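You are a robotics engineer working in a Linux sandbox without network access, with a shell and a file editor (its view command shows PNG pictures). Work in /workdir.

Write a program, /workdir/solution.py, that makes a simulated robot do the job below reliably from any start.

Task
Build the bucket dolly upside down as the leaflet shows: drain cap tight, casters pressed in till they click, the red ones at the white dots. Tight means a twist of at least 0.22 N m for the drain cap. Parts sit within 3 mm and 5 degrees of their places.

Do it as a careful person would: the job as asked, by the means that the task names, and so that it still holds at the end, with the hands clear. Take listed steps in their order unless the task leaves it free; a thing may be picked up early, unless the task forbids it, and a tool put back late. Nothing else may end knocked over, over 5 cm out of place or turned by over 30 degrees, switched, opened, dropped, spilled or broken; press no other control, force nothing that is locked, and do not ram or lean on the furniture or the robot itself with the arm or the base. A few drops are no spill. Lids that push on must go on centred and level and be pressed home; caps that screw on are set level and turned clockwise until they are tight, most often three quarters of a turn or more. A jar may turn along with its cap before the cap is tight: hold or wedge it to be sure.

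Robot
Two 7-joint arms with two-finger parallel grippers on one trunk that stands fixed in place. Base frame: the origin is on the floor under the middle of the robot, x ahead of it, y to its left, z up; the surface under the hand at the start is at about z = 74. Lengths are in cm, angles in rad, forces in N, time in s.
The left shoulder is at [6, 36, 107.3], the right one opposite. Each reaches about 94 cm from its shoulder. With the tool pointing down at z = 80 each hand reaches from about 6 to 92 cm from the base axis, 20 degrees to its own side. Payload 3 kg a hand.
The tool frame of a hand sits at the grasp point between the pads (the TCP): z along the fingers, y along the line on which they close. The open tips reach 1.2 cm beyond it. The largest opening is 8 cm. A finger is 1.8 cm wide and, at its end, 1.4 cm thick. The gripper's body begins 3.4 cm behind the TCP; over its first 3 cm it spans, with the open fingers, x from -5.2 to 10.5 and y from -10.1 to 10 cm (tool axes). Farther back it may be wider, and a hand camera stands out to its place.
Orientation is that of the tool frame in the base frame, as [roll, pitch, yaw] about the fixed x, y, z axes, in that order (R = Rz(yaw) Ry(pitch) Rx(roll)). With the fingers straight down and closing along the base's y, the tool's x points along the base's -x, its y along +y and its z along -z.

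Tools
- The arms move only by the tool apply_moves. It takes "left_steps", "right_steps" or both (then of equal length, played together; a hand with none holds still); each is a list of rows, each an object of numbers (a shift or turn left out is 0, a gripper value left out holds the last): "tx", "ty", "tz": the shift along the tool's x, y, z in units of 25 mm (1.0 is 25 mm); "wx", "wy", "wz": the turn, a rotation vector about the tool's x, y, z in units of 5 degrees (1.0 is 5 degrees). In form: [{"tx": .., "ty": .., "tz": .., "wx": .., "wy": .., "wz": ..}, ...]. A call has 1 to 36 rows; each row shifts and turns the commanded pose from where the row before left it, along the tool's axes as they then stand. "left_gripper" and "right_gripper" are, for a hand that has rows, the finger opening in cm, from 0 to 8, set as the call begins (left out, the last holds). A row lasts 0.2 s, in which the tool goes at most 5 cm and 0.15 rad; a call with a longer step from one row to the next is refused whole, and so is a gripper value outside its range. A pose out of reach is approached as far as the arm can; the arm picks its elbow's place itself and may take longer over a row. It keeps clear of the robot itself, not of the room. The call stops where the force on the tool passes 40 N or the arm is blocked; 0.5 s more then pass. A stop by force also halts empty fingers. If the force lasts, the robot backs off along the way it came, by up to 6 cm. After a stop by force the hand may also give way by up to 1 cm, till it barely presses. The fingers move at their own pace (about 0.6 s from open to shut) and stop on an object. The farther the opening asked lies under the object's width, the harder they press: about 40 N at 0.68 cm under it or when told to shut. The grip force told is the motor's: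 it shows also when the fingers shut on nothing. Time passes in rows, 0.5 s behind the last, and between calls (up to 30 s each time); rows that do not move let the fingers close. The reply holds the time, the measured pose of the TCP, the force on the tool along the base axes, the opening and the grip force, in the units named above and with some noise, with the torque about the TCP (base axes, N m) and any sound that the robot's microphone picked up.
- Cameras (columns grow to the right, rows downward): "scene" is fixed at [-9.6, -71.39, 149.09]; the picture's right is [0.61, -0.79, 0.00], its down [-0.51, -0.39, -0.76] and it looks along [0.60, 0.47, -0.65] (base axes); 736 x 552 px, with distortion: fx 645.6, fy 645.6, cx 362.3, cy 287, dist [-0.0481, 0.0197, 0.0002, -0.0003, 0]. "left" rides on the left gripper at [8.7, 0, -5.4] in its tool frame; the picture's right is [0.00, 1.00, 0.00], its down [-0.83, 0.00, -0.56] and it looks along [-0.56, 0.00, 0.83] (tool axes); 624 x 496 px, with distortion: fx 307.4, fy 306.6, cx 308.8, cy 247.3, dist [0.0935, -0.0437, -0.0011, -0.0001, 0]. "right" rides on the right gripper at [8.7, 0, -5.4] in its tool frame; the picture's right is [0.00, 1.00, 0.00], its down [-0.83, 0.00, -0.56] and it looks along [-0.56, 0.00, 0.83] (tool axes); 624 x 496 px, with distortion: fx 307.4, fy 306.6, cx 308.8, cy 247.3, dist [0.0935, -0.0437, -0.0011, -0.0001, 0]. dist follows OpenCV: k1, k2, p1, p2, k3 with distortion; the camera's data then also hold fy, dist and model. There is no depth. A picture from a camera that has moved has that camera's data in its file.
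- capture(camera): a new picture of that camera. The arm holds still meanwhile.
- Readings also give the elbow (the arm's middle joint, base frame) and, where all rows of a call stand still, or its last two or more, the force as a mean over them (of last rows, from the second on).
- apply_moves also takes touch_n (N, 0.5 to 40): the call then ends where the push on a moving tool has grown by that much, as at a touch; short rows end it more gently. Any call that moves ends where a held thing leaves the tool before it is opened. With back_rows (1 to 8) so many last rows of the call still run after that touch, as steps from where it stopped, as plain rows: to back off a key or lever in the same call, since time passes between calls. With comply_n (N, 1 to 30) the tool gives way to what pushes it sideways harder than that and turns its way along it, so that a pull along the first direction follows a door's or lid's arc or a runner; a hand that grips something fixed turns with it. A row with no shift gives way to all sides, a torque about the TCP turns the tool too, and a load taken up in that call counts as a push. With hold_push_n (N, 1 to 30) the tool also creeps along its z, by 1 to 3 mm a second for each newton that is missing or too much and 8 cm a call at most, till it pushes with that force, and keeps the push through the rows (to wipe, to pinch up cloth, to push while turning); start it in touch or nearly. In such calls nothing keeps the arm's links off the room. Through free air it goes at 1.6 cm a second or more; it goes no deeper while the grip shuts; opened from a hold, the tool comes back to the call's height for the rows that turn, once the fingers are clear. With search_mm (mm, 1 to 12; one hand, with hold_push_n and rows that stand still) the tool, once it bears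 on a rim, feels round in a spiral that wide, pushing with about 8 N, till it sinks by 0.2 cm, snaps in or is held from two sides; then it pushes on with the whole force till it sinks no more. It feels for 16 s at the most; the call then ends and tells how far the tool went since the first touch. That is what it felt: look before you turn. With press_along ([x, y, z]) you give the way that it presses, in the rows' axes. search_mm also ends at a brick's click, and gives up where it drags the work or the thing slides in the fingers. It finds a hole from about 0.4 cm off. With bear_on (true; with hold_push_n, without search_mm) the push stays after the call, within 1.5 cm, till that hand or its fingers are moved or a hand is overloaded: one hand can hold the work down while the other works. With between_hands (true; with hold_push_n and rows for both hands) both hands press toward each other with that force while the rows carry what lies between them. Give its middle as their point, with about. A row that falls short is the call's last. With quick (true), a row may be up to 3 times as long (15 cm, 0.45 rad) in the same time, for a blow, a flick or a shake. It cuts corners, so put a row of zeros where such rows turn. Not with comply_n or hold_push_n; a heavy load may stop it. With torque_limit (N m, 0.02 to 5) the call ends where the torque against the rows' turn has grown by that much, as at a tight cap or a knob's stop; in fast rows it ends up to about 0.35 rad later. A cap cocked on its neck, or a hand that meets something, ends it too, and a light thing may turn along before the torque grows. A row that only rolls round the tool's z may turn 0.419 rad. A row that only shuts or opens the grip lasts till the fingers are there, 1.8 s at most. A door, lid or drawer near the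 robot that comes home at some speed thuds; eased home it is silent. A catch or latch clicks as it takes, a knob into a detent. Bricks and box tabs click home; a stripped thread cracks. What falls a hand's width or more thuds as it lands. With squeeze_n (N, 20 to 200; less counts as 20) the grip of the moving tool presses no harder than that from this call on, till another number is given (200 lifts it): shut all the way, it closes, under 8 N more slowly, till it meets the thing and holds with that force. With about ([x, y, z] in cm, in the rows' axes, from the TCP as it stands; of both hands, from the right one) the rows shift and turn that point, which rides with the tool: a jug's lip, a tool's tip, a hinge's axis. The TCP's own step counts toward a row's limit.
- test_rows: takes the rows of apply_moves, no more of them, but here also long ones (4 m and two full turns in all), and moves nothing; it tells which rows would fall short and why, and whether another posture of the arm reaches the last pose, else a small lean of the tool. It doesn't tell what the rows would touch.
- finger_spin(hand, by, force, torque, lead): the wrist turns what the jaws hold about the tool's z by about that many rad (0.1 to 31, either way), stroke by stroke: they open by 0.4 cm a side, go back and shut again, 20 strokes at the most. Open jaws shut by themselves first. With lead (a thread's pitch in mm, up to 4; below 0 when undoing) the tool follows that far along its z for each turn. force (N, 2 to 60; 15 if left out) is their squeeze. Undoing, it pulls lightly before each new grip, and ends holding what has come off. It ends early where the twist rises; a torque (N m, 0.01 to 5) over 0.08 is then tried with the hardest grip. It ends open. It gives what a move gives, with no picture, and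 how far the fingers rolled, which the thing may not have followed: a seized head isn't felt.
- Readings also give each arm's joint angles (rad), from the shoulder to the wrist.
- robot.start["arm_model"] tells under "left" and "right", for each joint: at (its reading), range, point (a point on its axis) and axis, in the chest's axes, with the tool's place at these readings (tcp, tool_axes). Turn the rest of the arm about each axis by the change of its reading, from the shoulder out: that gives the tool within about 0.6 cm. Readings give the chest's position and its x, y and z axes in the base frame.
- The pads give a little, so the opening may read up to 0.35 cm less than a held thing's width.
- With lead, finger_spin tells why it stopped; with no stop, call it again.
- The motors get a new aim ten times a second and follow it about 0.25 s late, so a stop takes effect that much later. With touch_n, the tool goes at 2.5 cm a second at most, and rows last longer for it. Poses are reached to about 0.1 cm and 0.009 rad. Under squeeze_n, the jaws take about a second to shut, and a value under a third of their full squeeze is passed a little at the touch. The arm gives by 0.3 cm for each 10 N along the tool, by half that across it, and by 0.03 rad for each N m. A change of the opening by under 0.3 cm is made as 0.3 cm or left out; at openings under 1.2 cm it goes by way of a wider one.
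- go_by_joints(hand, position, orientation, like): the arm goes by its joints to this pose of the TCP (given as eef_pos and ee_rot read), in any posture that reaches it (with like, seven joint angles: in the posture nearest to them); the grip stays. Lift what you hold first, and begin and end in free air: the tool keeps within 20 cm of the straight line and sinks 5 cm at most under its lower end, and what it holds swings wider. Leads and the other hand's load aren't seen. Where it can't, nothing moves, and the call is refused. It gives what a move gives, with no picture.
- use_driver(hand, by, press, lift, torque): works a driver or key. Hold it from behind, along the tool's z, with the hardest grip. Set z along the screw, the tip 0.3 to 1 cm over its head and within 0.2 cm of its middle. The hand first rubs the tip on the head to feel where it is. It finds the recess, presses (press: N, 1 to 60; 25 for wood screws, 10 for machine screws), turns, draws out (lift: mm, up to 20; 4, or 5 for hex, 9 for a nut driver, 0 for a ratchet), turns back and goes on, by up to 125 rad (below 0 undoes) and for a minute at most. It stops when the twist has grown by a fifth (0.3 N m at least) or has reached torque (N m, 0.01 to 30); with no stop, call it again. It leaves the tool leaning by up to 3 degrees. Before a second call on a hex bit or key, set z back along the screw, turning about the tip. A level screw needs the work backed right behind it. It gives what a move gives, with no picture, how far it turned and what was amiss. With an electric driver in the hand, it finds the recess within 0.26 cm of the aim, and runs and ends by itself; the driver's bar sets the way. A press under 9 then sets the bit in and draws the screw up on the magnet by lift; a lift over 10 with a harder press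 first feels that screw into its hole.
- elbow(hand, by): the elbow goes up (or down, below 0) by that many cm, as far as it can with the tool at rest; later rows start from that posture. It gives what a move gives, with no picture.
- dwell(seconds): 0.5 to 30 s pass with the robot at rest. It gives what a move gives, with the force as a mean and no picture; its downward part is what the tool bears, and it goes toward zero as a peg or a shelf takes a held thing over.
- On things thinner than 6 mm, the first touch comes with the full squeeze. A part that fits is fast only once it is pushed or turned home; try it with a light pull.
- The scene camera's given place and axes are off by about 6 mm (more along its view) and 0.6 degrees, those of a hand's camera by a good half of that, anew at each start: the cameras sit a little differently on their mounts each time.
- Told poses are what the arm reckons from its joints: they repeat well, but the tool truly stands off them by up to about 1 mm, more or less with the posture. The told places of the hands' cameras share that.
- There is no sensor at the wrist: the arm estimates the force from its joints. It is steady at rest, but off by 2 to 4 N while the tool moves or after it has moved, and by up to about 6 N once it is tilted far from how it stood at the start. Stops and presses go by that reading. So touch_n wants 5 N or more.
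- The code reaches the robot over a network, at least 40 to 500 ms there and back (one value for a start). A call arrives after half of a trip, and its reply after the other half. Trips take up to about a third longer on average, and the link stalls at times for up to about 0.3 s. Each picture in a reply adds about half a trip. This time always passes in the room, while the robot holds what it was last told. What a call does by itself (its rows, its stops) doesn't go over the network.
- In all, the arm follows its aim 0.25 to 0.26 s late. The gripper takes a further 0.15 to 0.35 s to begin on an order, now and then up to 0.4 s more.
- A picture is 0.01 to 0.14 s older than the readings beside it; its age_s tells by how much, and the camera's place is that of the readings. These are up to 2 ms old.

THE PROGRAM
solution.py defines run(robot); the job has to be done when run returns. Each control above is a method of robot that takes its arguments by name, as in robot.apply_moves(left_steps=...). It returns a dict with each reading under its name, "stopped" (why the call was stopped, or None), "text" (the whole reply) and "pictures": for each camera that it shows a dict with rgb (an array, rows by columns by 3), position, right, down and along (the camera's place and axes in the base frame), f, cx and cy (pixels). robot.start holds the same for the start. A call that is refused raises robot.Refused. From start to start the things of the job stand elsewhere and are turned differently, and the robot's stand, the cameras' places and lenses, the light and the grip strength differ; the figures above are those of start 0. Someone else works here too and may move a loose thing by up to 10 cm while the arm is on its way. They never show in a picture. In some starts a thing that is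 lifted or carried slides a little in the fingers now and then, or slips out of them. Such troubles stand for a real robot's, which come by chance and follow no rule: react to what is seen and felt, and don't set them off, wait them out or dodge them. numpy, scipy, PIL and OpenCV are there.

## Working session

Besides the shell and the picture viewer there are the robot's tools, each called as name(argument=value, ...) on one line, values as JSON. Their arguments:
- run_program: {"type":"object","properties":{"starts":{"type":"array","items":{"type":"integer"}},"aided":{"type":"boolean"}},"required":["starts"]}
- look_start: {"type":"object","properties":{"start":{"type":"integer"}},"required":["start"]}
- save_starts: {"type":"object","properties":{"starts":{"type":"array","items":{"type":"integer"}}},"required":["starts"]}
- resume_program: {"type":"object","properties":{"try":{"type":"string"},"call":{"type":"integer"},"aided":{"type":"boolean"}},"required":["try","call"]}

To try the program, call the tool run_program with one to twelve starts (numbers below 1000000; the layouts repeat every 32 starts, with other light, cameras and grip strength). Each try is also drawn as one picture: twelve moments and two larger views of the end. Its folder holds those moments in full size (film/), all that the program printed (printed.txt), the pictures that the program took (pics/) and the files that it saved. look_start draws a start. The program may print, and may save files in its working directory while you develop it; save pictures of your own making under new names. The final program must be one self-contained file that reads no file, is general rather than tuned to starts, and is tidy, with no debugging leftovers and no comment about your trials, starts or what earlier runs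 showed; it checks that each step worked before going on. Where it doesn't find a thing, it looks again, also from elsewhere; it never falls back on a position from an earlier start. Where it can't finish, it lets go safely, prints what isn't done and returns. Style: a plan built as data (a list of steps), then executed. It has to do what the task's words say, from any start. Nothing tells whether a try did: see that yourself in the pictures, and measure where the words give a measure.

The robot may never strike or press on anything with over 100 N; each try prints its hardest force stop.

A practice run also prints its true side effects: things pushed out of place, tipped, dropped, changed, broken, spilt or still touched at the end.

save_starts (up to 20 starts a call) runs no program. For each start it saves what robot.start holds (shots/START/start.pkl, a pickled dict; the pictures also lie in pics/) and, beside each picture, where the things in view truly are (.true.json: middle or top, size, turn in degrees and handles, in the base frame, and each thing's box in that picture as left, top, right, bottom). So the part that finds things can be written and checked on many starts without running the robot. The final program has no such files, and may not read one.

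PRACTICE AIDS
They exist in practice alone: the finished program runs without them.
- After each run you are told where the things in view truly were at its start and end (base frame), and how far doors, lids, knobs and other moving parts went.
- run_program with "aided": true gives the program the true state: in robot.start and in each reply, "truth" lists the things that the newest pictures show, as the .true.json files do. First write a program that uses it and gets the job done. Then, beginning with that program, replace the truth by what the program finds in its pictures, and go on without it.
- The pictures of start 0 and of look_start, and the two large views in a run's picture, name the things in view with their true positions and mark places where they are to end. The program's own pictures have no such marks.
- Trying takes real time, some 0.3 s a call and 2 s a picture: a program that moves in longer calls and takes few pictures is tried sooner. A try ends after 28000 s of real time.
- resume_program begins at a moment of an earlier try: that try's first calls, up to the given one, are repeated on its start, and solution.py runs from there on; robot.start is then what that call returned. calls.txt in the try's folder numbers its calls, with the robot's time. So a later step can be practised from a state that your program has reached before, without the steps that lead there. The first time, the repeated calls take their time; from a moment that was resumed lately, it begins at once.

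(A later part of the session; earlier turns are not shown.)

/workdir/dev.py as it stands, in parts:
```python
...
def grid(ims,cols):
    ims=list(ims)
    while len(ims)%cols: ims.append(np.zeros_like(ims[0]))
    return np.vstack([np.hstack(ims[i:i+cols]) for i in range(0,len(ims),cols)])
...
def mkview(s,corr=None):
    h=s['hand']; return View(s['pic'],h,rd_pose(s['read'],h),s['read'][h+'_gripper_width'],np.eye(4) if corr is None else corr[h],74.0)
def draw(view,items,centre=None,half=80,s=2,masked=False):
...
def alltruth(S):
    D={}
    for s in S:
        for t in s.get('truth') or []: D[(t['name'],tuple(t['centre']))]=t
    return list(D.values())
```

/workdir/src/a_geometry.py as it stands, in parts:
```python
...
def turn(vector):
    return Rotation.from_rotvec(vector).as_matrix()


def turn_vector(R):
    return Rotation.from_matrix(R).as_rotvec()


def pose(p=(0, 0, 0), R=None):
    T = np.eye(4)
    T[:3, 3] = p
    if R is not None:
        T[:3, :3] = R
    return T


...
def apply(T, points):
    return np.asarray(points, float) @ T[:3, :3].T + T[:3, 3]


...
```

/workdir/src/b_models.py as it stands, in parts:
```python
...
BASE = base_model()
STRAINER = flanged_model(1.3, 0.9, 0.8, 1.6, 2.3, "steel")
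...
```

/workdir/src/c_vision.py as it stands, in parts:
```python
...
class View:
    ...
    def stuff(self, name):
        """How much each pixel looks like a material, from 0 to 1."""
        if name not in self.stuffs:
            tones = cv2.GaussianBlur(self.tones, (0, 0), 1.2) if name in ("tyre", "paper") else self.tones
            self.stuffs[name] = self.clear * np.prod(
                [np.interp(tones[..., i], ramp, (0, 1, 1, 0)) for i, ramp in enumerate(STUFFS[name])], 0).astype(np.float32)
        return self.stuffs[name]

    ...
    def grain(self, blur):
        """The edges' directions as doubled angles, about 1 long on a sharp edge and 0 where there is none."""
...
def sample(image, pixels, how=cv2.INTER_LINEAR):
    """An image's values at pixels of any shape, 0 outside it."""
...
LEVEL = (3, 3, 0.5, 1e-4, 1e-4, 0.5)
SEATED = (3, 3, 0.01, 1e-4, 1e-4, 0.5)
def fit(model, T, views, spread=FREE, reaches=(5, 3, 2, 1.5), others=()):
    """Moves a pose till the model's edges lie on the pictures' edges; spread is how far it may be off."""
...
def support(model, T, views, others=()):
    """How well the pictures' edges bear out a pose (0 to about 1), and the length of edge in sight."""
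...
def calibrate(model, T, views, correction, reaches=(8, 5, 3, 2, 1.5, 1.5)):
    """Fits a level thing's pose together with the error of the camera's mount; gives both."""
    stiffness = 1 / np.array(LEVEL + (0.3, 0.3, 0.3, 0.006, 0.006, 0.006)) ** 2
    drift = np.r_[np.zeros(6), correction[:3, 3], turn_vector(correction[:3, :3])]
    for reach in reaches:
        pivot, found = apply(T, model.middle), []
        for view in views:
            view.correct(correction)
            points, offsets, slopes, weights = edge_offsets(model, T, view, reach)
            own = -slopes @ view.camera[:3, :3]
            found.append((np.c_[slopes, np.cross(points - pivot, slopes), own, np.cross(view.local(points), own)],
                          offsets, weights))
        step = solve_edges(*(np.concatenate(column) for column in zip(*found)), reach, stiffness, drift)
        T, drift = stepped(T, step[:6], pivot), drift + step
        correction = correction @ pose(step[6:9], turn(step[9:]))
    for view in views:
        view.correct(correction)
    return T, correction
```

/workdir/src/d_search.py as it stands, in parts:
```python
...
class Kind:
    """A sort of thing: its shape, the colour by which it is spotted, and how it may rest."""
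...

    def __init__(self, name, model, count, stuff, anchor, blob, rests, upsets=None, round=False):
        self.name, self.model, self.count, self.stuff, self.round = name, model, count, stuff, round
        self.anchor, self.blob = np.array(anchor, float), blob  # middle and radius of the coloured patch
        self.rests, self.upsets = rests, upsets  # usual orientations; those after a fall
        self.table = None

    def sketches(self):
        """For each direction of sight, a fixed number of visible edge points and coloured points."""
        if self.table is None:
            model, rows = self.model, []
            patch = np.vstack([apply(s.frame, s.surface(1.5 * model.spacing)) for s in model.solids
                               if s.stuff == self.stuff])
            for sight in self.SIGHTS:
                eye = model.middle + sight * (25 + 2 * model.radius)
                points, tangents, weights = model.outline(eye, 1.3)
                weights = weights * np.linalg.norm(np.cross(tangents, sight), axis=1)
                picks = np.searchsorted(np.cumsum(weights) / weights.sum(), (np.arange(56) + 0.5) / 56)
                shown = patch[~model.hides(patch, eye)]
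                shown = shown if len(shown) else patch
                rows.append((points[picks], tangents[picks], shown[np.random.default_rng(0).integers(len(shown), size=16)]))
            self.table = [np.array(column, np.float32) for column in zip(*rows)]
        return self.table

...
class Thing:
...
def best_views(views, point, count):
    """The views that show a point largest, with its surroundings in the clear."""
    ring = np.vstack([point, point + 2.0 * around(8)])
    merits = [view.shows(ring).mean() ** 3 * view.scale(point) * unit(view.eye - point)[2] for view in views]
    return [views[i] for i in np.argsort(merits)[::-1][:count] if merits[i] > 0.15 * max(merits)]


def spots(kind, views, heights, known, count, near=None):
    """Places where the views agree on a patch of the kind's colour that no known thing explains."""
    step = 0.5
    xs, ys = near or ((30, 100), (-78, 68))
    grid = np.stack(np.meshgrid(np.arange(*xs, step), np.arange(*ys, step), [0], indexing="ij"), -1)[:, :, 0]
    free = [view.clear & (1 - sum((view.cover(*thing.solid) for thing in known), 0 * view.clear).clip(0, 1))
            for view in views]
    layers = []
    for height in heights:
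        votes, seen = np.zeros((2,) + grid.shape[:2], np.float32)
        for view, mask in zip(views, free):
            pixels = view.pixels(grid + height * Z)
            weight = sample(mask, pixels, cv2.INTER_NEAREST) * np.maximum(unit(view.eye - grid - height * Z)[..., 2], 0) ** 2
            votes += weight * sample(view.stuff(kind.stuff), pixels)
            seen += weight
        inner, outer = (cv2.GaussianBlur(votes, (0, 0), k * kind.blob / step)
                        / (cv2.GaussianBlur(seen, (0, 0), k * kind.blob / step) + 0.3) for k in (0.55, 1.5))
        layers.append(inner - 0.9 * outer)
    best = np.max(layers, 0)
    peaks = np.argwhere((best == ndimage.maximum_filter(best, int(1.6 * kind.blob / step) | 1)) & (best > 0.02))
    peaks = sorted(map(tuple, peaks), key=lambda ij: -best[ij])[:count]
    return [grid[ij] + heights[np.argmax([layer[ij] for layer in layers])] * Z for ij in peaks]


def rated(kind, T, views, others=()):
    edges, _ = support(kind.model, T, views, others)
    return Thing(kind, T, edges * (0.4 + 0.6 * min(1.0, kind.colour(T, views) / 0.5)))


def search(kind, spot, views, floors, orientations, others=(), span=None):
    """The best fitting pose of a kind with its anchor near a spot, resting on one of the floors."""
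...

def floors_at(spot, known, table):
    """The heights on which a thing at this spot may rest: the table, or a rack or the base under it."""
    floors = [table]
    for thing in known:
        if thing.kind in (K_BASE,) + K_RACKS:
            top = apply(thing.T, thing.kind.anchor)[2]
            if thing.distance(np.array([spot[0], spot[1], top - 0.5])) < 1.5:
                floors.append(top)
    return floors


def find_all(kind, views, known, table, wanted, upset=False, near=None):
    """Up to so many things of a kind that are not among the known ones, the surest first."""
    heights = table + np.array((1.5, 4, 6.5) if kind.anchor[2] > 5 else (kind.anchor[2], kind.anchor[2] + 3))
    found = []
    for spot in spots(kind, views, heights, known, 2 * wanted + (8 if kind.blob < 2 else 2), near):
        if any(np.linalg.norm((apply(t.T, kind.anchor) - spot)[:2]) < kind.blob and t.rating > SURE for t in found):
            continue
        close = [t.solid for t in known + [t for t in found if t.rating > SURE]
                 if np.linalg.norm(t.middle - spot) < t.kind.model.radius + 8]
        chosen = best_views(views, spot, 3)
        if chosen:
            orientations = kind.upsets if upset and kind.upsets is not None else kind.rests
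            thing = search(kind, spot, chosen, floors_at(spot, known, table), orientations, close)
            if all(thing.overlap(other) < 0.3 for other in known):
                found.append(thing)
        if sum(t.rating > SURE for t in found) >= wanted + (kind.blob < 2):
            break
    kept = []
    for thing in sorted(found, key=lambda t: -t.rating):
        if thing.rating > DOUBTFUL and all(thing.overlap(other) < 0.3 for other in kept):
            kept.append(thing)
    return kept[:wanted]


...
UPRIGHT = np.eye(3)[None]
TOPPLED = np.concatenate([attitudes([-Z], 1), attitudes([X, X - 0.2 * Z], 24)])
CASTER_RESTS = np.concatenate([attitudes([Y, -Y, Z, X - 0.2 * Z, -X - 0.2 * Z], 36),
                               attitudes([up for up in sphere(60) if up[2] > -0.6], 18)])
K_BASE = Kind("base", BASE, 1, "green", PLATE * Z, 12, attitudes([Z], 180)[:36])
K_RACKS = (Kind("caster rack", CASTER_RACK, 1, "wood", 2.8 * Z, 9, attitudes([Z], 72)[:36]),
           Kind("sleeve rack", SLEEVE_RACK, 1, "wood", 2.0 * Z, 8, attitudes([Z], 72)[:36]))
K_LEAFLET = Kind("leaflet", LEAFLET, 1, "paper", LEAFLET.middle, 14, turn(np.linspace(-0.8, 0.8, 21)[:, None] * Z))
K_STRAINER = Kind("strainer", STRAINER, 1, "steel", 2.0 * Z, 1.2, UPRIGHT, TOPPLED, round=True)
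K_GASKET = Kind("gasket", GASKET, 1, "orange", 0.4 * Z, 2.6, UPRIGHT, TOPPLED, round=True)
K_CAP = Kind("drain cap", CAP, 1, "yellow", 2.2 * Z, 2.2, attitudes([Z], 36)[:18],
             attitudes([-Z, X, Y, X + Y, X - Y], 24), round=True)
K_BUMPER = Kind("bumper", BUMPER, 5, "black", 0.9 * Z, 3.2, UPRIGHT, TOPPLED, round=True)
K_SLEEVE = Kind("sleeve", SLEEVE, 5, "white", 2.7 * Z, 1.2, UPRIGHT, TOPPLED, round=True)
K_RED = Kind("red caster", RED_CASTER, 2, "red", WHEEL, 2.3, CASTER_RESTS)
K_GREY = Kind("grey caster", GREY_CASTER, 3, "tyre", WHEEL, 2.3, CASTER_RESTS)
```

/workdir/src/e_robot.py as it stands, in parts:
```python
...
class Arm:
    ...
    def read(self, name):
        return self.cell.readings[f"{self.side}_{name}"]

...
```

View /workdir/tmp/a.png

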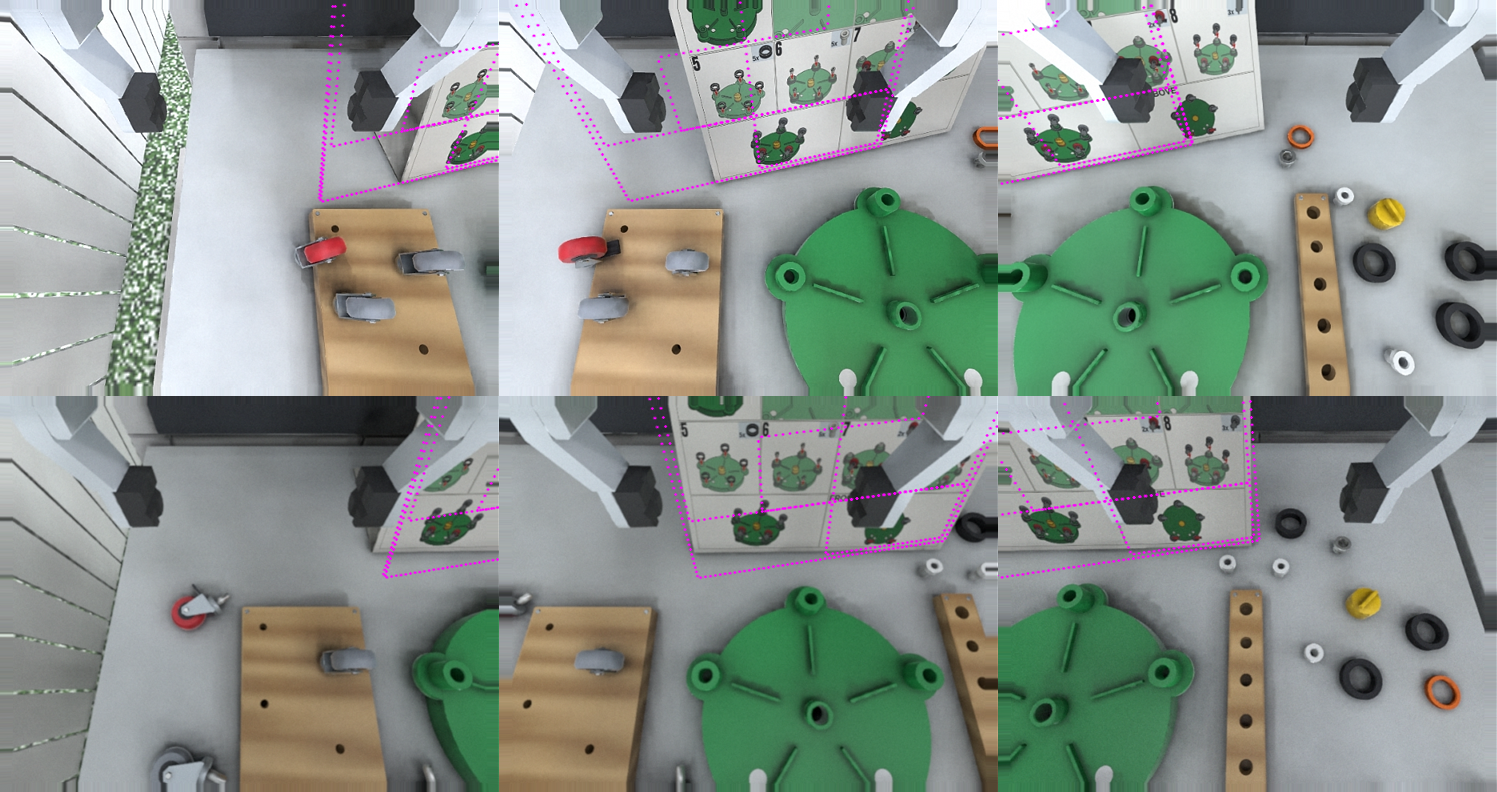

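```bash
cd /workdir && export OMP_NUM_THREADS=1 && python3 - <<'E'
import re
p='src/c_vision.py'; s=open(p).read()
s=s.replace('''        if name not in self.stuffs:
            tones''','''        if name == "edges":
            return self.stuffs.setdefault(name, np.linalg.norm(self.grain(0), axis=2).clip(0, 1) ** 2)
        if name not in self.stuffs:
            tones''')
s=s.replace("stiffness = 1 / np.array(LEVEL + (0.3","stiffness = 1 / np.array(SEATED + (0.3")
open(p,'w').write(s)
p='src/d_search.py'; s=open(p).read()
s=s.replace('''def __init__(self, name, model, count, stuff, anchor, blob, rests, upsets=None, round=False):
        self.name, self.model, self.count, self.stuff, self.round = name, model, count, stuff, round
''','''def __init__(self, name, model, count, stuff, anchor, blob, rests, upsets=None, cue=None, detail=56):
        self.name, self.model, self.count, self.stuff = name, model, count, stuff
        self.cue, self.detail = cue or stuff, detail
''')
s=s.replace("(np.arange(56) + 0.5) / 56)","(np.arange(self.detail) + 0.5) / self.detail)")
s=s.replace("sample(view.stuff(kind.stuff), pixels)\n            seen","sample(view.stuff(kind.cue), pixels)\n            seen")
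s=s.replace(", round=True","")
s=s.replace('''K_STRAINER = Kind("strainer", STRAINER, 1, "steel", 2.0 * Z, 1.2, UPRIGHT, TOPPLED)''','''K_STRAINER = Kind("strainer", STRAINER, 1, "steel", 2.0 * Z, 1.2, UPRIGHT, TOPPLED, "edges")''')
s=s.replace('''2.7 * Z, 1.2, UPRIGHT, TOPPLED)''','''2.7 * Z, 1.2, UPRIGHT, TOPPLED, "edges")''')
s=s.replace('''WHEEL, 2.3, CASTER_RESTS)
''','''WHEEL, 2.3, CASTER_RESTS)
''')
s=s.replace('''turn(np.linspace(-0.8, 0.8, 21)[:, None] * Z))''','''turn(np.linspace(-0.4, 0.4, 21)[:, None] * Z),
                 detail=120)''')
s=s.replace("2 * wanted + (8 if kind.blob < 2 else 2), near)","2 * wanted + (40 if kind.blob < 2 else 4), near)")
s=s.replace('''def floors_at(''','''def comb(kind, views, xs, ys, table):
    """The best fitting pose of a large level thing whose origin lies within these spans."""
    origins = np.stack(np.meshgrid(np.arange(*xs, 1.3), np.arange(*ys, 1.3), [table]), -1).reshape(-1, 3)
    scores = np.array([kind.scores(np.tile(R, (len(origins), 1, 1)), origins + R @ kind.anchor, views, 4) for R in kind.rests])
    best = np.argsort(-scores.ravel())[:8]
    found = [fit(kind.model, pose(origins[i % len(origins)], kind.rests[i // len(origins)]), views, SEATED, (8, 5, 3, 2))
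             for i in best]
    return max((rated(kind, T, views) for T in found), key=lambda thing: thing.rating)


def floors_at(''')
open(p,'w').write(s)
E
cat > tmp/find.py <<'E'
import sys; sys.path.insert(0,'.')
from dev import *
NAMES={'bumper':'rubber bumper','sleeve':'caster sleeve','strainer':'drain strainer','gasket':'drain gasket','drain cap':'drain cap','grey caster':'plain caster','red caster':'braked caster'}
for i in map(int,sys.argv[1:]):
    S=pickle.load(open(f'runs/005_start{i}/shots.pkl','rb'));V=[mkview(s) for s in S];TT=alltruth(S)
    known=[];t0=time.time()
    b=search(K_BASE,spots(K_BASE,V,[77.5],[],1)[0],V,[74],K_BASE.rests)
    T=max((b.T@pose(R=turn(Z*k*2*np.pi/5)) for k in range(5)),key=lambda T:support(BASE,T,V)[0]);T[2,3]=74
    for h in('left','right'): T2,C=calibrate(BASE,T,[v for v in V if v.hand==h],np.eye(4))
    known=[Thing(K_BASE,T2)]
    for kind,hs,near in[(K_RACKS[0],[76.8],None),(K_RACKS[1],[76],None)]:
        c=[search(kind,s,V,[74],kind.rests,[k.solid for k in known]) for s in spots(kind,V,hs,known,3 if near else 1,near)]
        b=max(c,key=lambda t:t.rating);known.append(b)
    t1=time.time()
    b=comb(K_LEAFLET,[v for v in V if abs(v.eye[1])<30],(T[0,3]+15,T[0,3]+35),(-30,30),74);known.append(b)
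    print(i,T2[:3,3],'leaf',b.T[:3,3],np.degrees(turn_vector(b.T[:3,:3]))[2].round(1),round(b.rating,2),round(t1-t0),round(time.time()-t1))
    for kind in(K_BUMPER,K_GASKET,K_CAP,K_RED,K_SLEEVE,K_STRAINER,K_GREY):
        t0=time.time();F=find_all(kind,V,known,74,kind.count);known+=F
        tr=[t for t in TT if t['name']==NAMES[kind.name]]
        cen=lambda f:apply(f.T,[1.55 if kind is K_RED else 1.25,0,4.45]) if kind in(K_RED,K_GREY) else f.middle
        e=[min([np.linalg.norm(cen(f)-t['centre']) for f in F]+[99]) for t in tr]
        bad=max(e+[0])>.8 or len(F)<kind.count
        if bad or kind in (K_SLEEVE,K_STRAINER,K_GREY): print('  ',kind.name,np.array([f.rating for f in F]),'%.1f'%max(e+[0]),'BAD' if bad else '','%ds'%(time.time()-t0),end=';')
    print()
    pickle.dump([(k.kind.name,k.T,k.rating) for k in known],open(f'tmp/known{i}.pkl','wb'))
E
(python3 tmp/find.py 0 1 2 3 4 5 > tmp/o1 & python3 tmp/find.py 6 7 8 9 10 11 > tmp/o2; wait); cat tmp/o1 tmp/o2
```

```text
0 [ 57.95 -10.81  74.  ] leaf [ 83.34 -14.    74.  ] -7.9 0.68 6 3
   sleeve [0.83 0.82 0.8  0.8  0.15] 15.8 BAD 2s;   strainer [0.67] 0.2  2s;   grey caster [0.63 0.63 0.55] 0.3  2s;
1 [57.91  3.7  74.  ] leaf [86.42  5.88 74.  ] -1.9 0.75 3 1
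   sleeve [0.81 0.23 0.21 0.2  0.18] 20.5 BAD 1s;   strainer [0.37] 49.6 BAD 1s;   grey caster [0.61 0.48 0.42] 0.4  7s;
2 [62.73 -6.14 74.  ] leaf [87.26 -2.96 74.  ] 13.8 0.7 4 2
   red caster [0.58 0.57] 1.4 BAD 1s;   sleeve [0.82 0.8  0.19 0.18 0.17] 21.8 BAD 2s;   strainer [0.51] 33.6 BAD 1s;   grey caster [0.64 0.52 0.48] 10.9 BAD 2s;
3 [52.76 -0.97 74.  ] leaf [75.95 10.64 74.  ] -8.9 0.52 3 1
   sleeve [0.86 0.84 0.22 0.2  0.18] 16.3 BAD 2s;   strainer [0.43] 0.2  2s;   grey caster [0.62 0.54 0.53] 27.6 BAD 4s;
4 [53.33 -0.81 74.  ] leaf [80.89 -7.24 74.  ] -1.4 0.61 4 1
   sleeve [0.8  0.8  0.8  0.26 0.19] 14.4 BAD 1s;   strainer [0.2] 86.5 BAD 1s;   grey caster [0.68 0.65 0.44] 20.8 BAD 1s;
5 [ 57.75 -11.07  74.  ] leaf [86.84 -6.03 74.  ] -0.6 0.72 4 2
   sleeve [0.79 0.79 0.74 0.18 0.18] 15.1 BAD 2s;   strainer [0.42] 0.3  2s;   grey caster [0.61 0.54 0.51] 10.6 BAD 2s;
6 [62.8  -1.22 74.  ] leaf [90.67 -0.88 74.  ] -0.4 0.71 7 2
   sleeve [0.81 0.81 0.77 0.58 0.55] 0.3  3s;   strainer [0.4] 0.3  2s;   grey caster [0.62 0.44 0.44] 19.0 BAD 3s;
7 [62.69  9.01 74.  ] leaf [91.27  7.73 74.  ] 0.3 0.72 3 1
   sleeve [0.84 0.72 0.66 0.22 0.19] 25.3 BAD 2s;   strainer [0.42] 20.0 BAD 2s;   grey caster [0.65 0.65 0.5 ] 21.8 BAD 2s;
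8 [63.04  4.05 74.  ] leaf [87.86  0.14 74.  ] 0.6 0.61 4 1
   sleeve [0.81 0.79 0.75 0.59 0.52] 0.6  1s;   strainer [0.37] 92.3 BAD 2s;   grey caster [0.62 0.54 0.42] 0.5  1s;
9 [57.98 -6.4  74.  ] leaf [85.28 -5.21 74.  ] -0.4 0.76 3 1
   sleeve [0.95 0.84 0.82 0.75 0.62] 0.5  1s;   strainer [0.56] 0.4  1s;   grey caster [0.64 0.58 0.43] 0.4  3s;
10 [67.61 -6.32 74.  ] leaf [95.42  1.87 74.  ] -5.8 0.62 3 1
   sleeve [0.81 0.78 0.77 0.75 0.24] 20.6 BAD 2s;   strainer [0.23] 83.7 BAD 1s;   grey caster [0.52 0.49 0.46] 12.7 BAD 2s;
11 [63.27 -0.95 74.  ] leaf [89.94  1.59 74.  ] -0.2 0.68 4 1
   sleeve [0.81 0.75 0.75 0.57 0.44] 10.1 BAD 1s;   strainer [0.31] 14.8 BAD 1s;   grey caster [0.59 0.57 0.44] 9.7 BAD 2s;
```

```bash
cd /workdir && export OMP_NUM_THREADS=1 && cat > tmp/f.py <<'E'
import sys; sys.path.insert(0,'.')
from dev import *
KINDS={k.name:k for k in (K_BASE,*K_RACKS,K_LEAFLET,K_BUMPER,K_GASKET,K_CAP,K_RED,K_SLEEVE,K_STRAINER,K_GREY)}
def load(i):
    S=pickle.load(open(f'runs/005_start{i}/shots.pkl','rb'));V=[mkview(s) for s in S];TT=alltruth(S)
    K=[Thing(KINDS[n],T,r) for n,T,r in pickle.load(open(f'tmp/known{i}.pkl','rb'))]
    for h in('left','right'): calibrate(BASE,K[0].T,[v for v in V if v.hand==h],np.eye(4))
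    return V,TT,K
if __name__=='__main__':
  for i in (1,2,4):
    V,TT,K=load(i)
    known=[k for k in K if k.kind not in(K_SLEEVE,K_STRAINER,K_GREY)]
    sp=np.array(spots(K_SLEEVE,V,74+np.array([2.7,5.7]),known,500))
    for t in TT:
        if 'sleeve' in t['name'] or 'strainer' in t['name']:
            d=np.linalg.norm(sp[:,:2]-t['centre'][:2],axis=1); print(i,t['name'],t['centre'],t['foot_top_z'],d.argmin(),d.min().round(1),sp[d.argmin()][2])
E
python3 tmp/f.py
```

```text
1 caster sleeve [64.3, -35.1, 75.5] [74.0, 77.0] 70 0.9 76.7
1 caster sleeve [51.5, -19.5, 75.8] [74.3, 77.3] 216 2.1 76.7
1 caster sleeve [44.1, -37.7, 75.5] [74.0, 77.0] 34 0.8 76.7
1 caster sleeve [53.9, -29.8, 75.5] [74.0, 77.0] 108 0.7 76.7
1 caster sleeve [55.4, -38.3, 75.5] [74.0, 77.0] 91 1.3 76.7
1 drain strainer [79.6, 4.4, 75.2] [74.0, 76.3] 28 0.6 76.7
2 caster sleeve [52.3, -25.8, 75.5] [74.0, 77.0] 70 0.9 76.7
2 caster sleeve [47.4, -30.5, 75.5] [74.0, 77.0] 65 1.0 76.7
2 caster sleeve [57.7, -38.2, 75.5] [74.0, 77.0] 13 0.4 76.7
2 caster sleeve [59.8, -56.5, 75.5] [74.0, 77.0] 14 0.3 76.7
2 caster sleeve [78.9, -34.2, 75.5] [74.0, 77.0] 51 0.6 76.7
2 drain strainer [85.7, -26.1, 75.2] [74.0, 76.3] 18 1.3 76.7
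4 caster sleeve [37.9, -31.4, 75.5] [74.0, 77.0] 235 1.6 76.7
4 caster sleeve [68.3, -20.7, 75.5] [74.0, 77.0] 34 0.3 76.7
4 caster sleeve [60.7, -41.7, 75.5] [74.0, 77.0] 15 0.4 76.7
4 caster sleeve [74.1, -44.4, 75.5] [74.0, 77.0] 6 0.6 76.7
4 caster sleeve [76.3, -24.9, 75.5] [74.0, 77.0] 68 0.3 76.7
4 drain strainer [46.3, -43.4, 75.2] [74.0, 76.3] 11 0.9 76.7
```

```bash
cd /workdir && export OMP_NUM_THREADS=1 && cat > tmp/g.py <<'E'
import sys; sys.path.insert(0,'.'); sys.path.insert(0,'tmp')
from f import *
ims=[]
for i in (2,3,4,5,6,7,10,11):
    V,TT,K=load(i)
    for t in TT:
        if 'caster' in t['name'] and 'sleeve' not in t['name'] and 'rack' not in t['name']:
            F=[k for k in K if k.kind in (K_RED,K_GREY)]
            d=min(np.linalg.norm(apply(f.T,[1.55 if f.kind is K_RED else 1.25,0,4.45])-t['centre']) for f in F)
            if d>0.8:
                c=np.array(t['centre']);bv=best_views(V,c,2)
                known=[k for k in K if k.kind not in(K_SLEEVE,K_STRAINER,K_GREY)]
                sp=np.array(spots(K_GREY,V,74+np.array([1.5,4,6.5]),known,500));dd=np.linalg.norm(sp[:,:2]-c[:2],axis=1)
                r=search(K_GREY,sp[dd.argmin()],best_views(V,c,3),floors_at(c,known,74),K_GREY.rests,[])
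                print(i,t['name'],c,t['tilt'],t['foot_top_z'],'rank',dd.argmin(),dd.min().round(1),round(r.rating,2),[ (k.T[:2,3].round(),round(k.rating,2)) for k in K if k.kind is K_GREY])
                im=draw(bv[0],[r.solid],c,50,2.2); st=bv[0].stuff('tyre'); bv[0].rgb=np.repeat(st[...,None],3,2)*255
                ims+=[im,draw(bv[0],[],c,50,2.2)]
cv2.imwrite('tmp/a.png',grid(ims,6))
E
python3 tmp/g.py
```

```text
2 plain caster [64.  29.2 78.8] 0 [74.4, 83.3] rank 21 2.8 0.34 [(array([48., 24.]), np.float64(0.64)), (array([69., 20.]), np.float64(0.52)), (array([ 28., -23.]), np.float64(0.48))]
2 braked caster [51.2 14.  76.8] 102 [72.9, 80.7] rank 13 2.4 0.23 [(array([48., 24.]), np.float64(0.64)), (array([69., 20.]), np.float64(0.52)), (array([ 28., -23.]), np.float64(0.48))]
3 plain caster [34.7 16.5 75.5] 91 [73.8, 77.1] rank 11 3.9 0.75 [(array([39., 40.]), np.float64(0.62)), (array([32., 58.]), np.float64(0.54)), (array([ 66., -62.]), np.float64(0.53))]
3 plain caster [59.  25.2 78.8] 0 [74.4, 83.3] rank 9 2.3 0.54 [(array([39., 40.]), np.float64(0.62)), (array([32., 58.]), np.float64(0.54)), (array([ 66., -62.]), np.float64(0.53))]
4 plain caster [59.  25.2 78.8] 0 [74.4, 83.3] rank 3 1.7 0.51 [(array([35., 32.]), np.float64(0.68)), (array([46., 44.]), np.float64(0.65)), (array([ 29., -22.]), np.float64(0.44))]
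5 plain caster [59.  24.2 78.8] 0 [74.4, 83.3] rank 3 12.5 0.53 [(array([47., 34.]), np.float64(0.61)), (array([64., 16.]), np.float64(0.54)), (array([ 28., -22.]), np.float64(0.51))]
6 plain caster [69.  25.2 78.8] 0 [74.4, 83.3] rank 4 1.8 0.5 [(array([67., 45.]), np.float64(0.62)), (array([65., 43.]), np.float64(0.44)), (array([35., 11.]), np.float64(0.44))]
7 plain caster [69.  35.2 78.8] 0 [74.4, 83.3] rank 7 2.3 0.56 [(array([50., 44.]), np.float64(0.65)), (array([60., 60.]), np.float64(0.65)), (array([ 75., -82.]), np.float64(0.5))]
10 plain caster [69.  29.2 78.8] 0 [74.4, 83.3] rank 5 2.1 0.47 [(array([55., 26.]), np.float64(0.52)), (array([ 28., -23.]), np.float64(0.49)), (array([95.,  6.]), np.float64(0.46))]
11 plain caster [68.5 34.7 78.3] 91 [76.6, 79.9] rank 32 2.1 0.24 [(array([69., 26.]), np.float64(0.59)), (array([59., 43.]), np.float64(0.57)), (array([ 30., -20.]), np.float64(0.44))]
```

View /workdir/tmp/a.png

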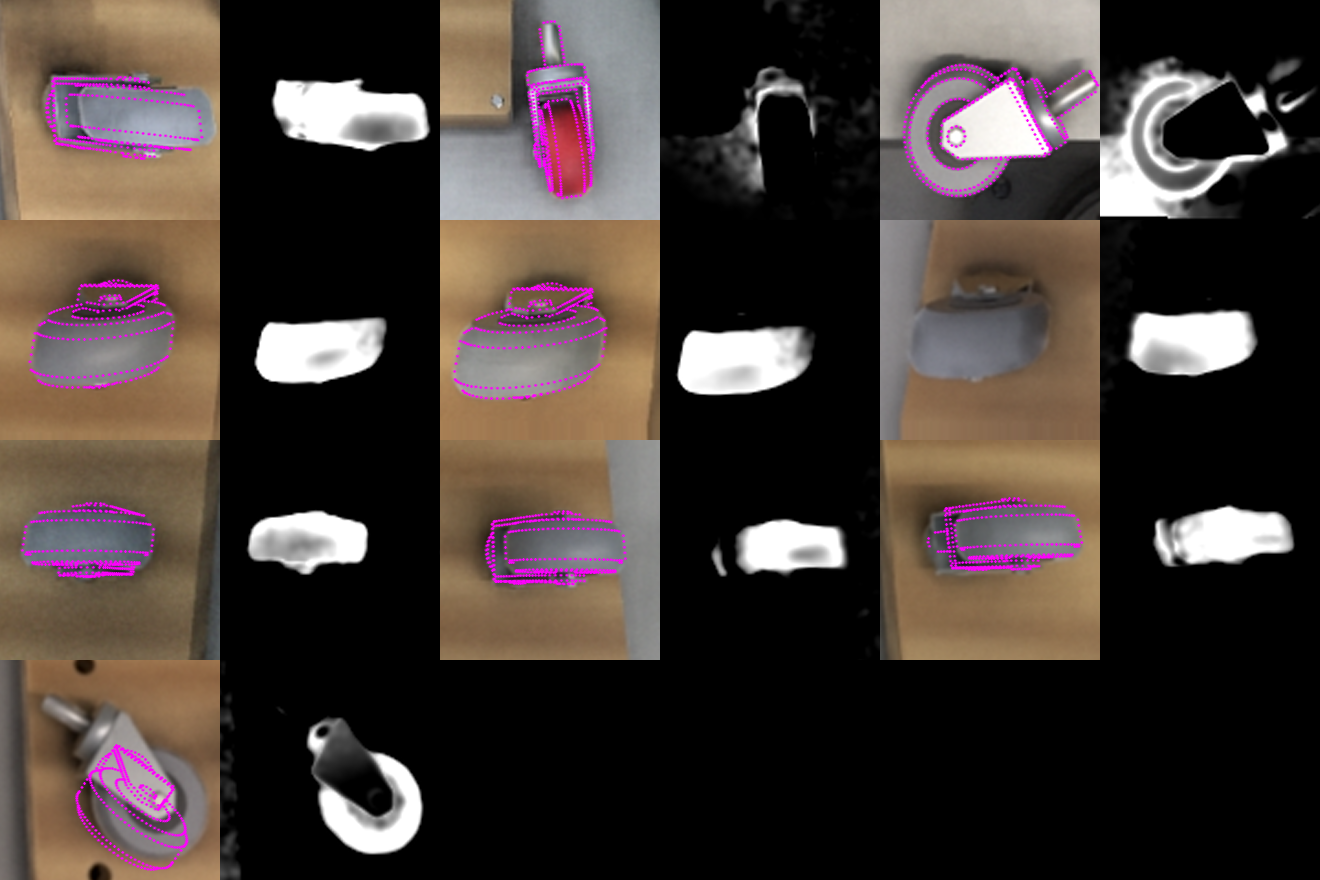

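```bash
cd /workdir && cat tmp/exp5.py | cut -c1-260; echo ------; cat tmp/exp7.py | cut -c1-260; echo -----; cut -c1-230 runs/013_start0/log.txt | head -24; grep -l test_rows tmp/*.py; python3 -c "
import pickle
s=pickle.load(open('shots/0/start.pkl','rb'))
for j in s['arm_model']['left']['joints'] if 'joints' in s['arm_model']['left'] else s['arm_model']['left']: print(j)
print([k for k in s])"
```

```text
def run(robot):
    c=Cell(robot);a=c.right;L=lambda t,*m:c.L(a,t,*m)
    c.left.move(P(55,35,100))
    B=[pose((58,-11,74))]
    def base(tag):
        v=c.shot(a,tag);B[0]=fit(BASE,B[0],[v],SEATED,(8,5,3,2,1.5));L(tag,B[0][:3,3],np.degrees(turn_vector(B[0][:3,:3])))
    def down(z,tag):
        T=a.tool;T[2,3]=z;a.move(T,step=.15,touch_n=7);L(tag)
    def up(z):
        T=a.tool;T[2,3]=z;a.move(T)
    def over(p,z,yaw=0,t=0):
        a.move(P(p[0],p[1],90,yaw,t),P(p[0],p[1],z,yaw,t));a.settle(P(p[0],p[1],z,yaw,t))
    def inhand(m,T,tag):
        v=c.shot(a,tag);T=fit(m,T,[v],(.3,.3,.3,.1,.1,.1),(6,4,2,1.5));H=inverse(a.tool)@T;L(tag,'H',H[:3,3],H[:3,2],support(m,T,[v]));return H
    def goal(H,p):
        T=a.tool@H;R=aligning(T[:3,2],Z)@T[:3,:3]
        return pose(p,R)@inverse(H)
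    a.move(P(59.2,-49.3,85),P(59.2,-49.3,76.7),opening=4.5);a.grip(0,25);up(90)
    over([58,-11],82.8);down(80.5,'str in');a.grip(4);up(88);base('str')
    # gasket by its wall
    up(92);g=np.array([86.5,-53.2,74]);t=.22;yaw=-.2
    G=P(*g[:2],75.55,yaw,t);G[:3,3]+=G[:3,1]*1.8-.15*np.array([np.cos(yaw),np.sin(yaw),0])
    a.move(shifted(G,15*Z),shifted(G,2*Z),opening=2.0);a.move(G,step=.3,touch_n=8);L('gdown');c.shot(a,'gdown')
    a.grip(0,40);L('ggrip');H=inverse(a.tool)@pose(g);up(82);H=inhand(GASKET,a.tool@H,'glift');up(90)
    T=goal(H,B[0][:3,3]+7*Z);a.move(shifted(T,7*Z),T);a.settle(T);H=inhand(GASKET,a.tool@H,'gover');down(80.5,'gin');c.shot(a,'gin')
    a.grip(2.2);c.shot(a,'gopen');up(88);a.move(P(58,-11,88));base('g');L('g',c.truth('gasket',g))
    a.move(P(*B[0][:2,3],82.5),opening=3.5);down(79,'tamp');up(88);base('g');L('g',c.truth('gasket',g))
    # bumpers by the wall
    for k,p,z in((1,(52.6,-49.1),75.8),(2,(44.9,-61.7),76.0)):
        G=P(p[0],p[1]-2.15,z)
        up(90);a.move(shifted(G,14*Z),shifted(G,2*Z),opening=2.4);a.move(G,step=.3,touch_n=8);a.grip(0,40);L('bgrip')
        H=inverse(a.tool)@pose((*p,74));up(82);H=inhand(BUMPER,a.tool@H,'blift');up(90)
        s=apply(B[0],SOCKETS[k]);T=goal(H,s+6.7*Z);a.move(shifted(T,7*Z),T);a.settle(T);down(80.5,'bin');c.shot(a,'bin');a.grip(2.6);up(88);base('b%d'%k);L('b',c.truth('bumper',s))
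    # cap
    up(92);p=(81.5,-42.9);y=1.5
    a.move(P(*p,92),P(*p,80),opening=6);a.move(P(*p,76.6),step=.5);a.grip(0,40);L('cgrip');c.shot(a,'cgrip');up(90)
    over(B[0][:3,3],84,y);c.shot(a,'cover');L('over',c.readings["right joints allow a turn about the tool's z of"])
    a.play([{}]*15,hold_push_n=8);L('con');c.shot(a,'con')
    for i in range(8):
        st=a.play([dict(wz=1)]*6+[{}]*2,hold_push_n=8,torque_limit=.4);L('turn')
        if st: break
    base('turned')
------
def run(robot):
    c=Cell(robot);a=c.right;L=lambda t,*m:c.L(a,t,*m)
    B=[pose((57.8,-10.94,74),turn(-.02*Z))]
    def base(tag):
        v=c.shot(a,tag);B[0]=fit(BASE,B[0],[v],SEATED,(16,12,8,5,3,2,1.5));L(tag,B[0][:3,3],np.degrees(turn_vector(B[0][:3,:3]))[2],support(BASE,B[0],[v])[0])
    base('start')
    for i in range(26):
        st=a.play([dict(wz=.3)]*3+[{}]*3,hold_push_n=25)
        if i%3==2 or st: base('turn')
        else: L('turn')
        if st: break
-----
start: p[57.78, -10.88, 79.86] r[-0.05  0.11 72.8 ] F[-1.5, 0.1, 7.4] M[0.06, -0.09, -0.02] w4.19 g40.3  [ 57.8  -11.05  74.  ] -1.4087858505825224 0.42274089056041936
turn: p[57.78, -10.88, 79.85] r[-0.03 -0.02 68.1 ] F[-6.7, -3.2, 24.4] M[0.13, 0.06, 0.14] w4.19 g39.9 
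turn: p[57.79, -10.88, 79.84] r[ 0.21 -0.15 63.52] F[-6.6, -1.7, 23.4] M[0.05, 0.13, 0.02] w4.19 g40.3 
turn: p[57.79, -10.88, 79.84] r[ 0.2  -0.16 59.39] F[-8.4, -2.7, 26.8] M[0.34, 0.22, -0.05] w4.19 g40.6  [ 57.77 -11.    73.99] -1.2685766333729858 0.41144058515203363
turn: p[57.8, -10.88, 79.83] r[ 0.28 -0.33 54.81] F[-6.6, -2.6, 25.7] M[0.02, 0.08, 0.0] w4.19 g40.3 
turn: p[57.8, -10.88, 79.83] r[ 0.14 -0.39 50.34] F[-4.8, -2.6, 24.4] M[0.18, 0.31, -0.05] w4.19 g39.9 
turn: p[57.81, -10.88, 79.82] r[ 0.25 -0.34 45.64] F[-6.3, -1.8, 26.2] M[0.13, -0.03, 0.03] w4.19 g39.9  [ 57.76 -10.99  73.99] -1.1200848930219647 0.3376226489039648
turn: p[57.81, -10.88, 79.81] r[ 0.27 -0.46 41.  ] F[-5.5, -2.1, 25.0] M[0.19, 0.24, 0.05] w4.19 g39.6 
turn: p[57.82, -10.86, 79.82] r[ 0.22 -0.36 36.82] F[-6.0, -2.6, 25.6] M[-0.02, -0.12, -0.01] w4.19 g39.9 
turn: p[57.83, -10.86, 79.82] r[ 0.31 -0.33 32.12] F[-7.9, -3.8, 25.9] M[0.12, -0.13, 0.0] w4.19 g40.1  [ 57.71 -11.08  73.99] -1.564117615692043 0.4633572905527769
turn: p[57.87, -10.86, 79.78] r[ 0.21 -0.48 27.71] F[-7.1, -1.1, 23.9] M[-0.06, 0.03, 0.0] w4.06 g39.7 
turn: p[57.87, -10.86, 79.78] r[ 0.19 -0.49 23.3 ] F[-8.8, -2.1, 24.0] M[0.19, -0.25, 0.09] w4.06 g39.8 
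turn: p[57.88, -10.89, 79.78] r[ 0.17 -0.5  18.71] F[-6.9, -3.1, 25.0] M[0.12, -0.09, 0.04] w4.06 g39.9  [ 57.74 -11.05  73.99] -1.5447922030322054 0.43091755754033534
turn: p[57.87, -10.89, 79.75] r[ 0.15 -0.5  14.13] F[-7.5, -3.5, 24.2] M[0.36, -0.22, -0.08] w4.15 g40.1 
turn: p[57.87, -10.89, 79.75] r[ 0.25 -0.5   9.6 ] F[-7.9, -2.7, 25.6] M[0.07, 0.01, 0.14] w4.15 g39.9 
turn: p[57.87, -10.9, 79.74] r[ 0.23 -0.51  5.42] F[-5.1, -4.4, 25.4] M[0.16, 0.0, 0.17] w4.15 g40.2  [ 57.79 -11.01  73.99] -2.0413109747430345 0.37617631272331864
turn: p[57.87, -10.9, 79.74] r[ 0.21 -0.51  1.41] F[-5.0, -4.7, 25.2] M[0.26, -0.03, 0.6] w4.15 g40.2 
turn: p[57.92, -10.86, 79.73] r[ 0.01 -0.63 -2.21] F[-4.7, -3.5, 26.0] M[-0.37, 0.01, 0.66] w4.15 g39.6 
turn: p[57.99, -10.72, 79.7] r[ 0.18 -0.53 -6.51] F[-1.8, -1.3, 25.0] M[-0.05, 0.01, 0.92] w4.19 g40.5  [ 57.81 -11.09  73.99] -3.6865968905569626 0.21263734077631202
turn: p[57.97, -10.74, 79.63] r[  0.2   -0.71 -10.98] F[-3.4, -1.7, 27.0] M[-0.04, 0.11, 0.68] w4.19 g40.1 
turn: p[57.95, -10.71, 79.53] r[  0.25  -0.56 -15.73] F[-2.4, -1.5, 24.7] M[0.44, -0.32, 0.98] w4.19 g40.0 
turn: p[57.95, -10.71, 79.48] r[ -0.    -0.53 -20.6 ] F[0.1, -1.2, 23.8] M[0.43, -0.23, 0.89] w4.19 g39.7  [ 57.9  -11.05  73.99] -4.010526319634788 0.21180656160452271
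turn: p[57.91, -10.7, 79.45] r[ -0.03  -0.58 -24.9 ] F[-1.1, 1.1, 23.8] M[-0.12, -0.11, 0.61] w4.12 g39.7 
turn: p[57.96, -10.72, 79.45] r[  0.13  -0.33 -29.6 ] F[0.3, 0.3, 24.9] M[0.13, 0.1, 0.69] w4.06 g40.1 
at
range
point
axis
slides
tcp
tool_axes
['stopped', 'text', 'time', 'left_eef_pos', 'left_ee_rot', 'left_ft_force', 'left_moment', 'left_gripper_width', 'left_grip_force', 'left_joint angles', 'left_elbow', 'right_eef_pos', 'right_ee_rot', 'right_ft_force', 'right_moment', 'right_gripper_width', 'right_grip_force', 'right_joint angles', 'right_elbow', 'chest position', 'chest axes', 'pictures', 'arm_model']
```

```bash
cd /workdir && grep -n -i -B6 -A3 "snap" runs/010_start0/log.txt | cut -c1-330; grep -h -i "short\|test" runs/0*/log.txt runs/0*/printed.txt | cut -c1-400 | head -8; tail -n 22 runs/010_start0/log.txt | cut -c1-200
```

```text
42-pull: p[62.47, 0.45, 85.3] r[ -0.02  -0.34 -90.27] F[2.4, -0.4, 8.3] M[-0.25, 0.07, 0.08] w2.76 g40.0 
43-pull: p[62.41, 0.58, 85.31] r[ -0.15  -0.12 -90.27] F[2.5, -1.0, 1.9] M[-0.18, 0.07, 0.08] w2.76 g40.2 
44-cin: p[46.48, -4.34, 85.58] r[ -0.02  -0.16 -90.1 ] F[0.5, -0.2, 3.0] M[0.22, 0.18, 0.04] w2.76 g40.6 stopped in row 20 (left hand): F changed by as much as was asked; cp now lies on the row's line, as far along as the tool got
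45-cpush8: p[46.48, -4.34, 85.56] r[ -0.06  -0.21 -90.1 ] F[-0.5, 0.9, 7.0] M[0.19, 0.22, 0.05] w2.76 g40.1 
46-cpush15: p[46.48, -4.34, 85.39] r[  0.3  -0.3 -90.1] F[-4.0, 3.2, 13.6] M[0.29, -0.03, 0.09] w2.76 g39.6 
47-cpush22: p[46.49, -4.39, 85.33] r[  0.25   0.11 -89.99] F[-5.1, 4.4, 20.2] M[0.41, 0.14, 0.14] w2.76 g40.0 
48:cpush30: p[46.59, -4.49, 85.29] r[ -0.29  -0.61 -90.1 ] F[-3.8, 4.1, 26.9] M[0.01, 0.35, 0.13] w2.76 g40.1 heard: snap
49:c: p[46.59, -4.49, 85.29] r[ -0.29  -0.61 -90.1 ] F[-3.8, 4.1, 26.9] M[0.01, 0.35, 0.13] w2.76 g40.1 heard: snap None
50-pull: p[46.59, -4.46, 85.31] r[ -0.51  -0.84 -90.1 ] F[-2.2, 1.3, 20.9] M[0.05, 0.13, 0.03] w2.76 g40.2 
51-pull: p[46.59, -4.46, 85.31] r[ -0.51  -0.84 -90.1 ] F[0.0, -0.9, 12.3] M[-0.1, 0.07, 0.09] w2.76 g39.4 
52-pull: p[46.59, -4.39, 85.32] r[ -0.29  -0.61 -89.99] F[2.3, -2.5, 4.1] M[-0.22, 0.14, 0.06] w2.76 g40.2 
cover: t137.2 p[61.45, -22.37, 92.56] r[3.138, 0.002, 1.573] F[0.1, 0.1, -0.2] M[-0.04, 0.02, 0.02] w2.79 g39.8 stop=None | left hand out of reach, approached as far as the arm can: row 1 (row 1: the arm is stretched; short by 2.8 cm and 0.0 rad) ; left joints allow a turn about the tool's z of: [2.967, -2.793] ; stops so far: 2, the hardest at 40 N
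cin: t138.7 p[61.44, -22.57, 91.69] r[3.138, 0.003, 1.573] F[0.7, 0.5, 0.1] M[0.14, 0.03, -0.06] w2.79 g40.1 stop=None | left hand out of reach, approached as far as the arm can: row 3 (row 3: the arm is stretched; short by 0.6 cm and 0.0 rad) ; left joints allow a turn about the tool's z of: [2.967, -2.793] ; stops so far: 2, the hardest at 40 N
csearch: t159.8 p[61.33, -22.53, 84.92] r[-3.142, -0.011, 1.585] F[-0.2, -0.9, 12.0] M[0.0, 0.18, 0.11] w2.76 g40.1 stop=None | left hand out of reach, approached as far as the arm can: row 5 (row 5: the arm is stretched; short by 0.0 cm and 0.0 rad) ; left joints allow a turn about the tool's z of: [0.698, 0.0] ; the left tool went since the first touch: [-0.1, 0.11, -0.92] ; stops so far: 2, the
cin2: t165.8 p[61.24, -22.73, 84.84] r[3.129, -0.01, 1.588] F[-1.5, 0.8, 29.8] M[0.29, 0.27, 0.06] w2.79 g40.2 stop=None | left hand out of reach, approached as far as the arm can: row 3 (row 3: the arm is stretched; short by 0.4 cm and 0.0 rad) ; left joints allow a turn about the tool's z of: [2.967, -2.793] ; stops so far: 2, the hardest at 40 N
turn: p[57.71, -10.9, 81.37] r[   0.3     0.24 -137.49] F[-6.4, -2.9, 5.9] M[0.21, -0.15, 0.05] w4.09 g40.8 right hand out of reach, approached as far as the arm can: row 3 (row 3: joint 7 at its end (1 is at the shoulder); short by 0.0 cm and 0.035 rad)
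turned: p[57.71, -10.9, 81.37] r[   0.3     0.24 -137.49] F[-6.4, -2.9, 5.9] M[0.21, -0.15, 0.05] w4.09 g40.8 right hand out of reach, approached as far as the arm can: row 3 (row 3: joint 7 at its end (1 is at the shoulder); short by 0.0 cm and 0.035 rad) [ 57.81 -10.94  73.97] [ 0.    0.   -0.71]
{'stopped': None, 'text': 'left hand would fall short: row 2 (row 2: the arm is stretched; short by 30.3 cm and 0.0 rad; no clear posture reaches the last pose from here)', 'left hand would fall short': 'row 2 (row 2: the arm is stretched; short by 30.3 cm and 0.0 rad; no clear posture reaches the last pose from here)'}
cin: p[62.37, 0.62, 85.38] r[  0.07  -0.07 -90.22] F[0.6, 1.3, 1.8] M[-0.02, 0.16, 0.07] w2.76 g40.1 stopped in row 22 (left hand): F changed by as much as was asked; cp now lies on the row's line, as
cpush8: p[62.37, 0.62, 85.38] r[  0.16   0.02 -90.22] F[-0.5, 2.4, 7.6] M[-0.02, 0.25, 0.12] w2.76 g40.1 
cpush15: p[62.4, 0.62, 85.37] r[  0.02   0.16 -90.22] F[-1.5, 2.7, 14.4] M[0.09, 0.25, 0.13] w2.76 g40.2 
cpush22: p[62.47, 0.55, 85.34] r[  0.02   0.16 -90.1 ] F[-4.6, 4.2, 20.9] M[0.17, 0.39, 0.17] w2.76 g40.2 
cpush30: p[62.52, 0.37, 85.28] r[ -0.11  -0.07 -90.22] F[-4.5, 2.5, 28.5] M[0.1, 0.46, 0.13] w2.76 g40.2 
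c: p[62.52, 0.37, 85.28] r[ -0.11  -0.07 -90.22] F[-4.5, 2.5, 28.5] M[0.1, 0.46, 0.13] w2.76 g40.2  None
pull: p[62.53, 0.37, 85.29] r[  0.07  -0.52 -90.33] F[0.8, -0.6, 19.9] M[-0.2, 0.17, 0.12] w2.76 g39.8 
pull: p[62.55, 0.38, 85.29] r[ -0.06  -0.39 -90.27] F[0.0, -0.8, 15.1] M[-0.28, 0.18, 0.11] w2.76 g40.2 
pull: p[62.47, 0.45, 85.3] r[ -0.02  -0.34 -90.27] F[2.4, -0.4, 8.3] M[-0.25, 0.07, 0.08] w2.76 g40.0 
pull: p[62.41, 0.58, 85.31] r[ -0.15  -0.12 -90.27] F[2.5, -1.0, 1.9] M[-0.18, 0.07, 0.08] w2.76 g40.2 
cin: p[46.48, -4.34, 85.58] r[ -0.02  -0.16 -90.1 ] F[0.5, -0.2, 3.0] M[0.22, 0.18, 0.04] w2.76 g40.6 stopped in row 20 (left hand): F changed by as much as was asked; cp now lies on the row's line, a
cpush8: p[46.48, -4.34, 85.56] r[ -0.06  -0.21 -90.1 ] F[-0.5, 0.9, 7.0] M[0.19, 0.22, 0.05] w2.76 g40.1 
cpush15: p[46.48, -4.34, 85.39] r[  0.3  -0.3 -90.1] F[-4.0, 3.2, 13.6] M[0.29, -0.03, 0.09] w2.76 g39.6 
cpush22: p[46.49, -4.39, 85.33] r[  0.25   0.11 -89.99] F[-5.1, 4.4, 20.2] M[0.41, 0.14, 0.14] w2.76 g40.0 
cpush30: p[46.59, -4.49, 85.29] r[ -0.29  -0.61 -90.1 ] F[-3.8, 4.1, 26.9] M[0.01, 0.35, 0.13] w2.76 g40.1 heard: snap
c: p[46.59, -4.49, 85.29] r[ -0.29  -0.61 -90.1 ] F[-3.8, 4.1, 26.9] M[0.01, 0.35, 0.13] w2.76 g40.1 heard: snap None
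pull: p[46.59, -4.46, 85.31] r[ -0.51  -0.84 -90.1 ] F[-2.2, 1.3, 20.9] M[0.05, 0.13, 0.03] w2.76 g40.2 
pull: p[46.59, -4.46, 85.31] r[ -0.51  -0.84 -90.1 ] F[0.0, -0.9, 12.3] M[-0.1, 0.07, 0.09] w2.76 g39.4 
pull: p[46.59, -4.39, 85.32] r[ -0.29  -0.61 -89.99] F[2.3, -2.5, 4.1] M[-0.22, 0.14, 0.06] w2.76 g40.2 
pull: p[46.52, -4.32, 85.33] r[ -0.15  -0.3  -89.99] F[1.3, -1.1, -3.5] M[-0.21, 0.17, 0.12] w2.76 g39.8 
c: p[46.55, -4.35, 94.97] r[ -0.16  -0.02 -90.1 ] F[1.4, 0.3, -0.2] M[0.02, 0.31, -0.07] w6.01 g0.1  [ 58.06 -11.27  73.96] [ 0.    0.   -0.68]
c: p[46.55, -4.35, 94.97] r[ -0.16  -0.02 -90.1 ] F[1.4, 0.3, -0.2] M[0.02, 0.31, -0.07] w6.01 g0.1  None
```

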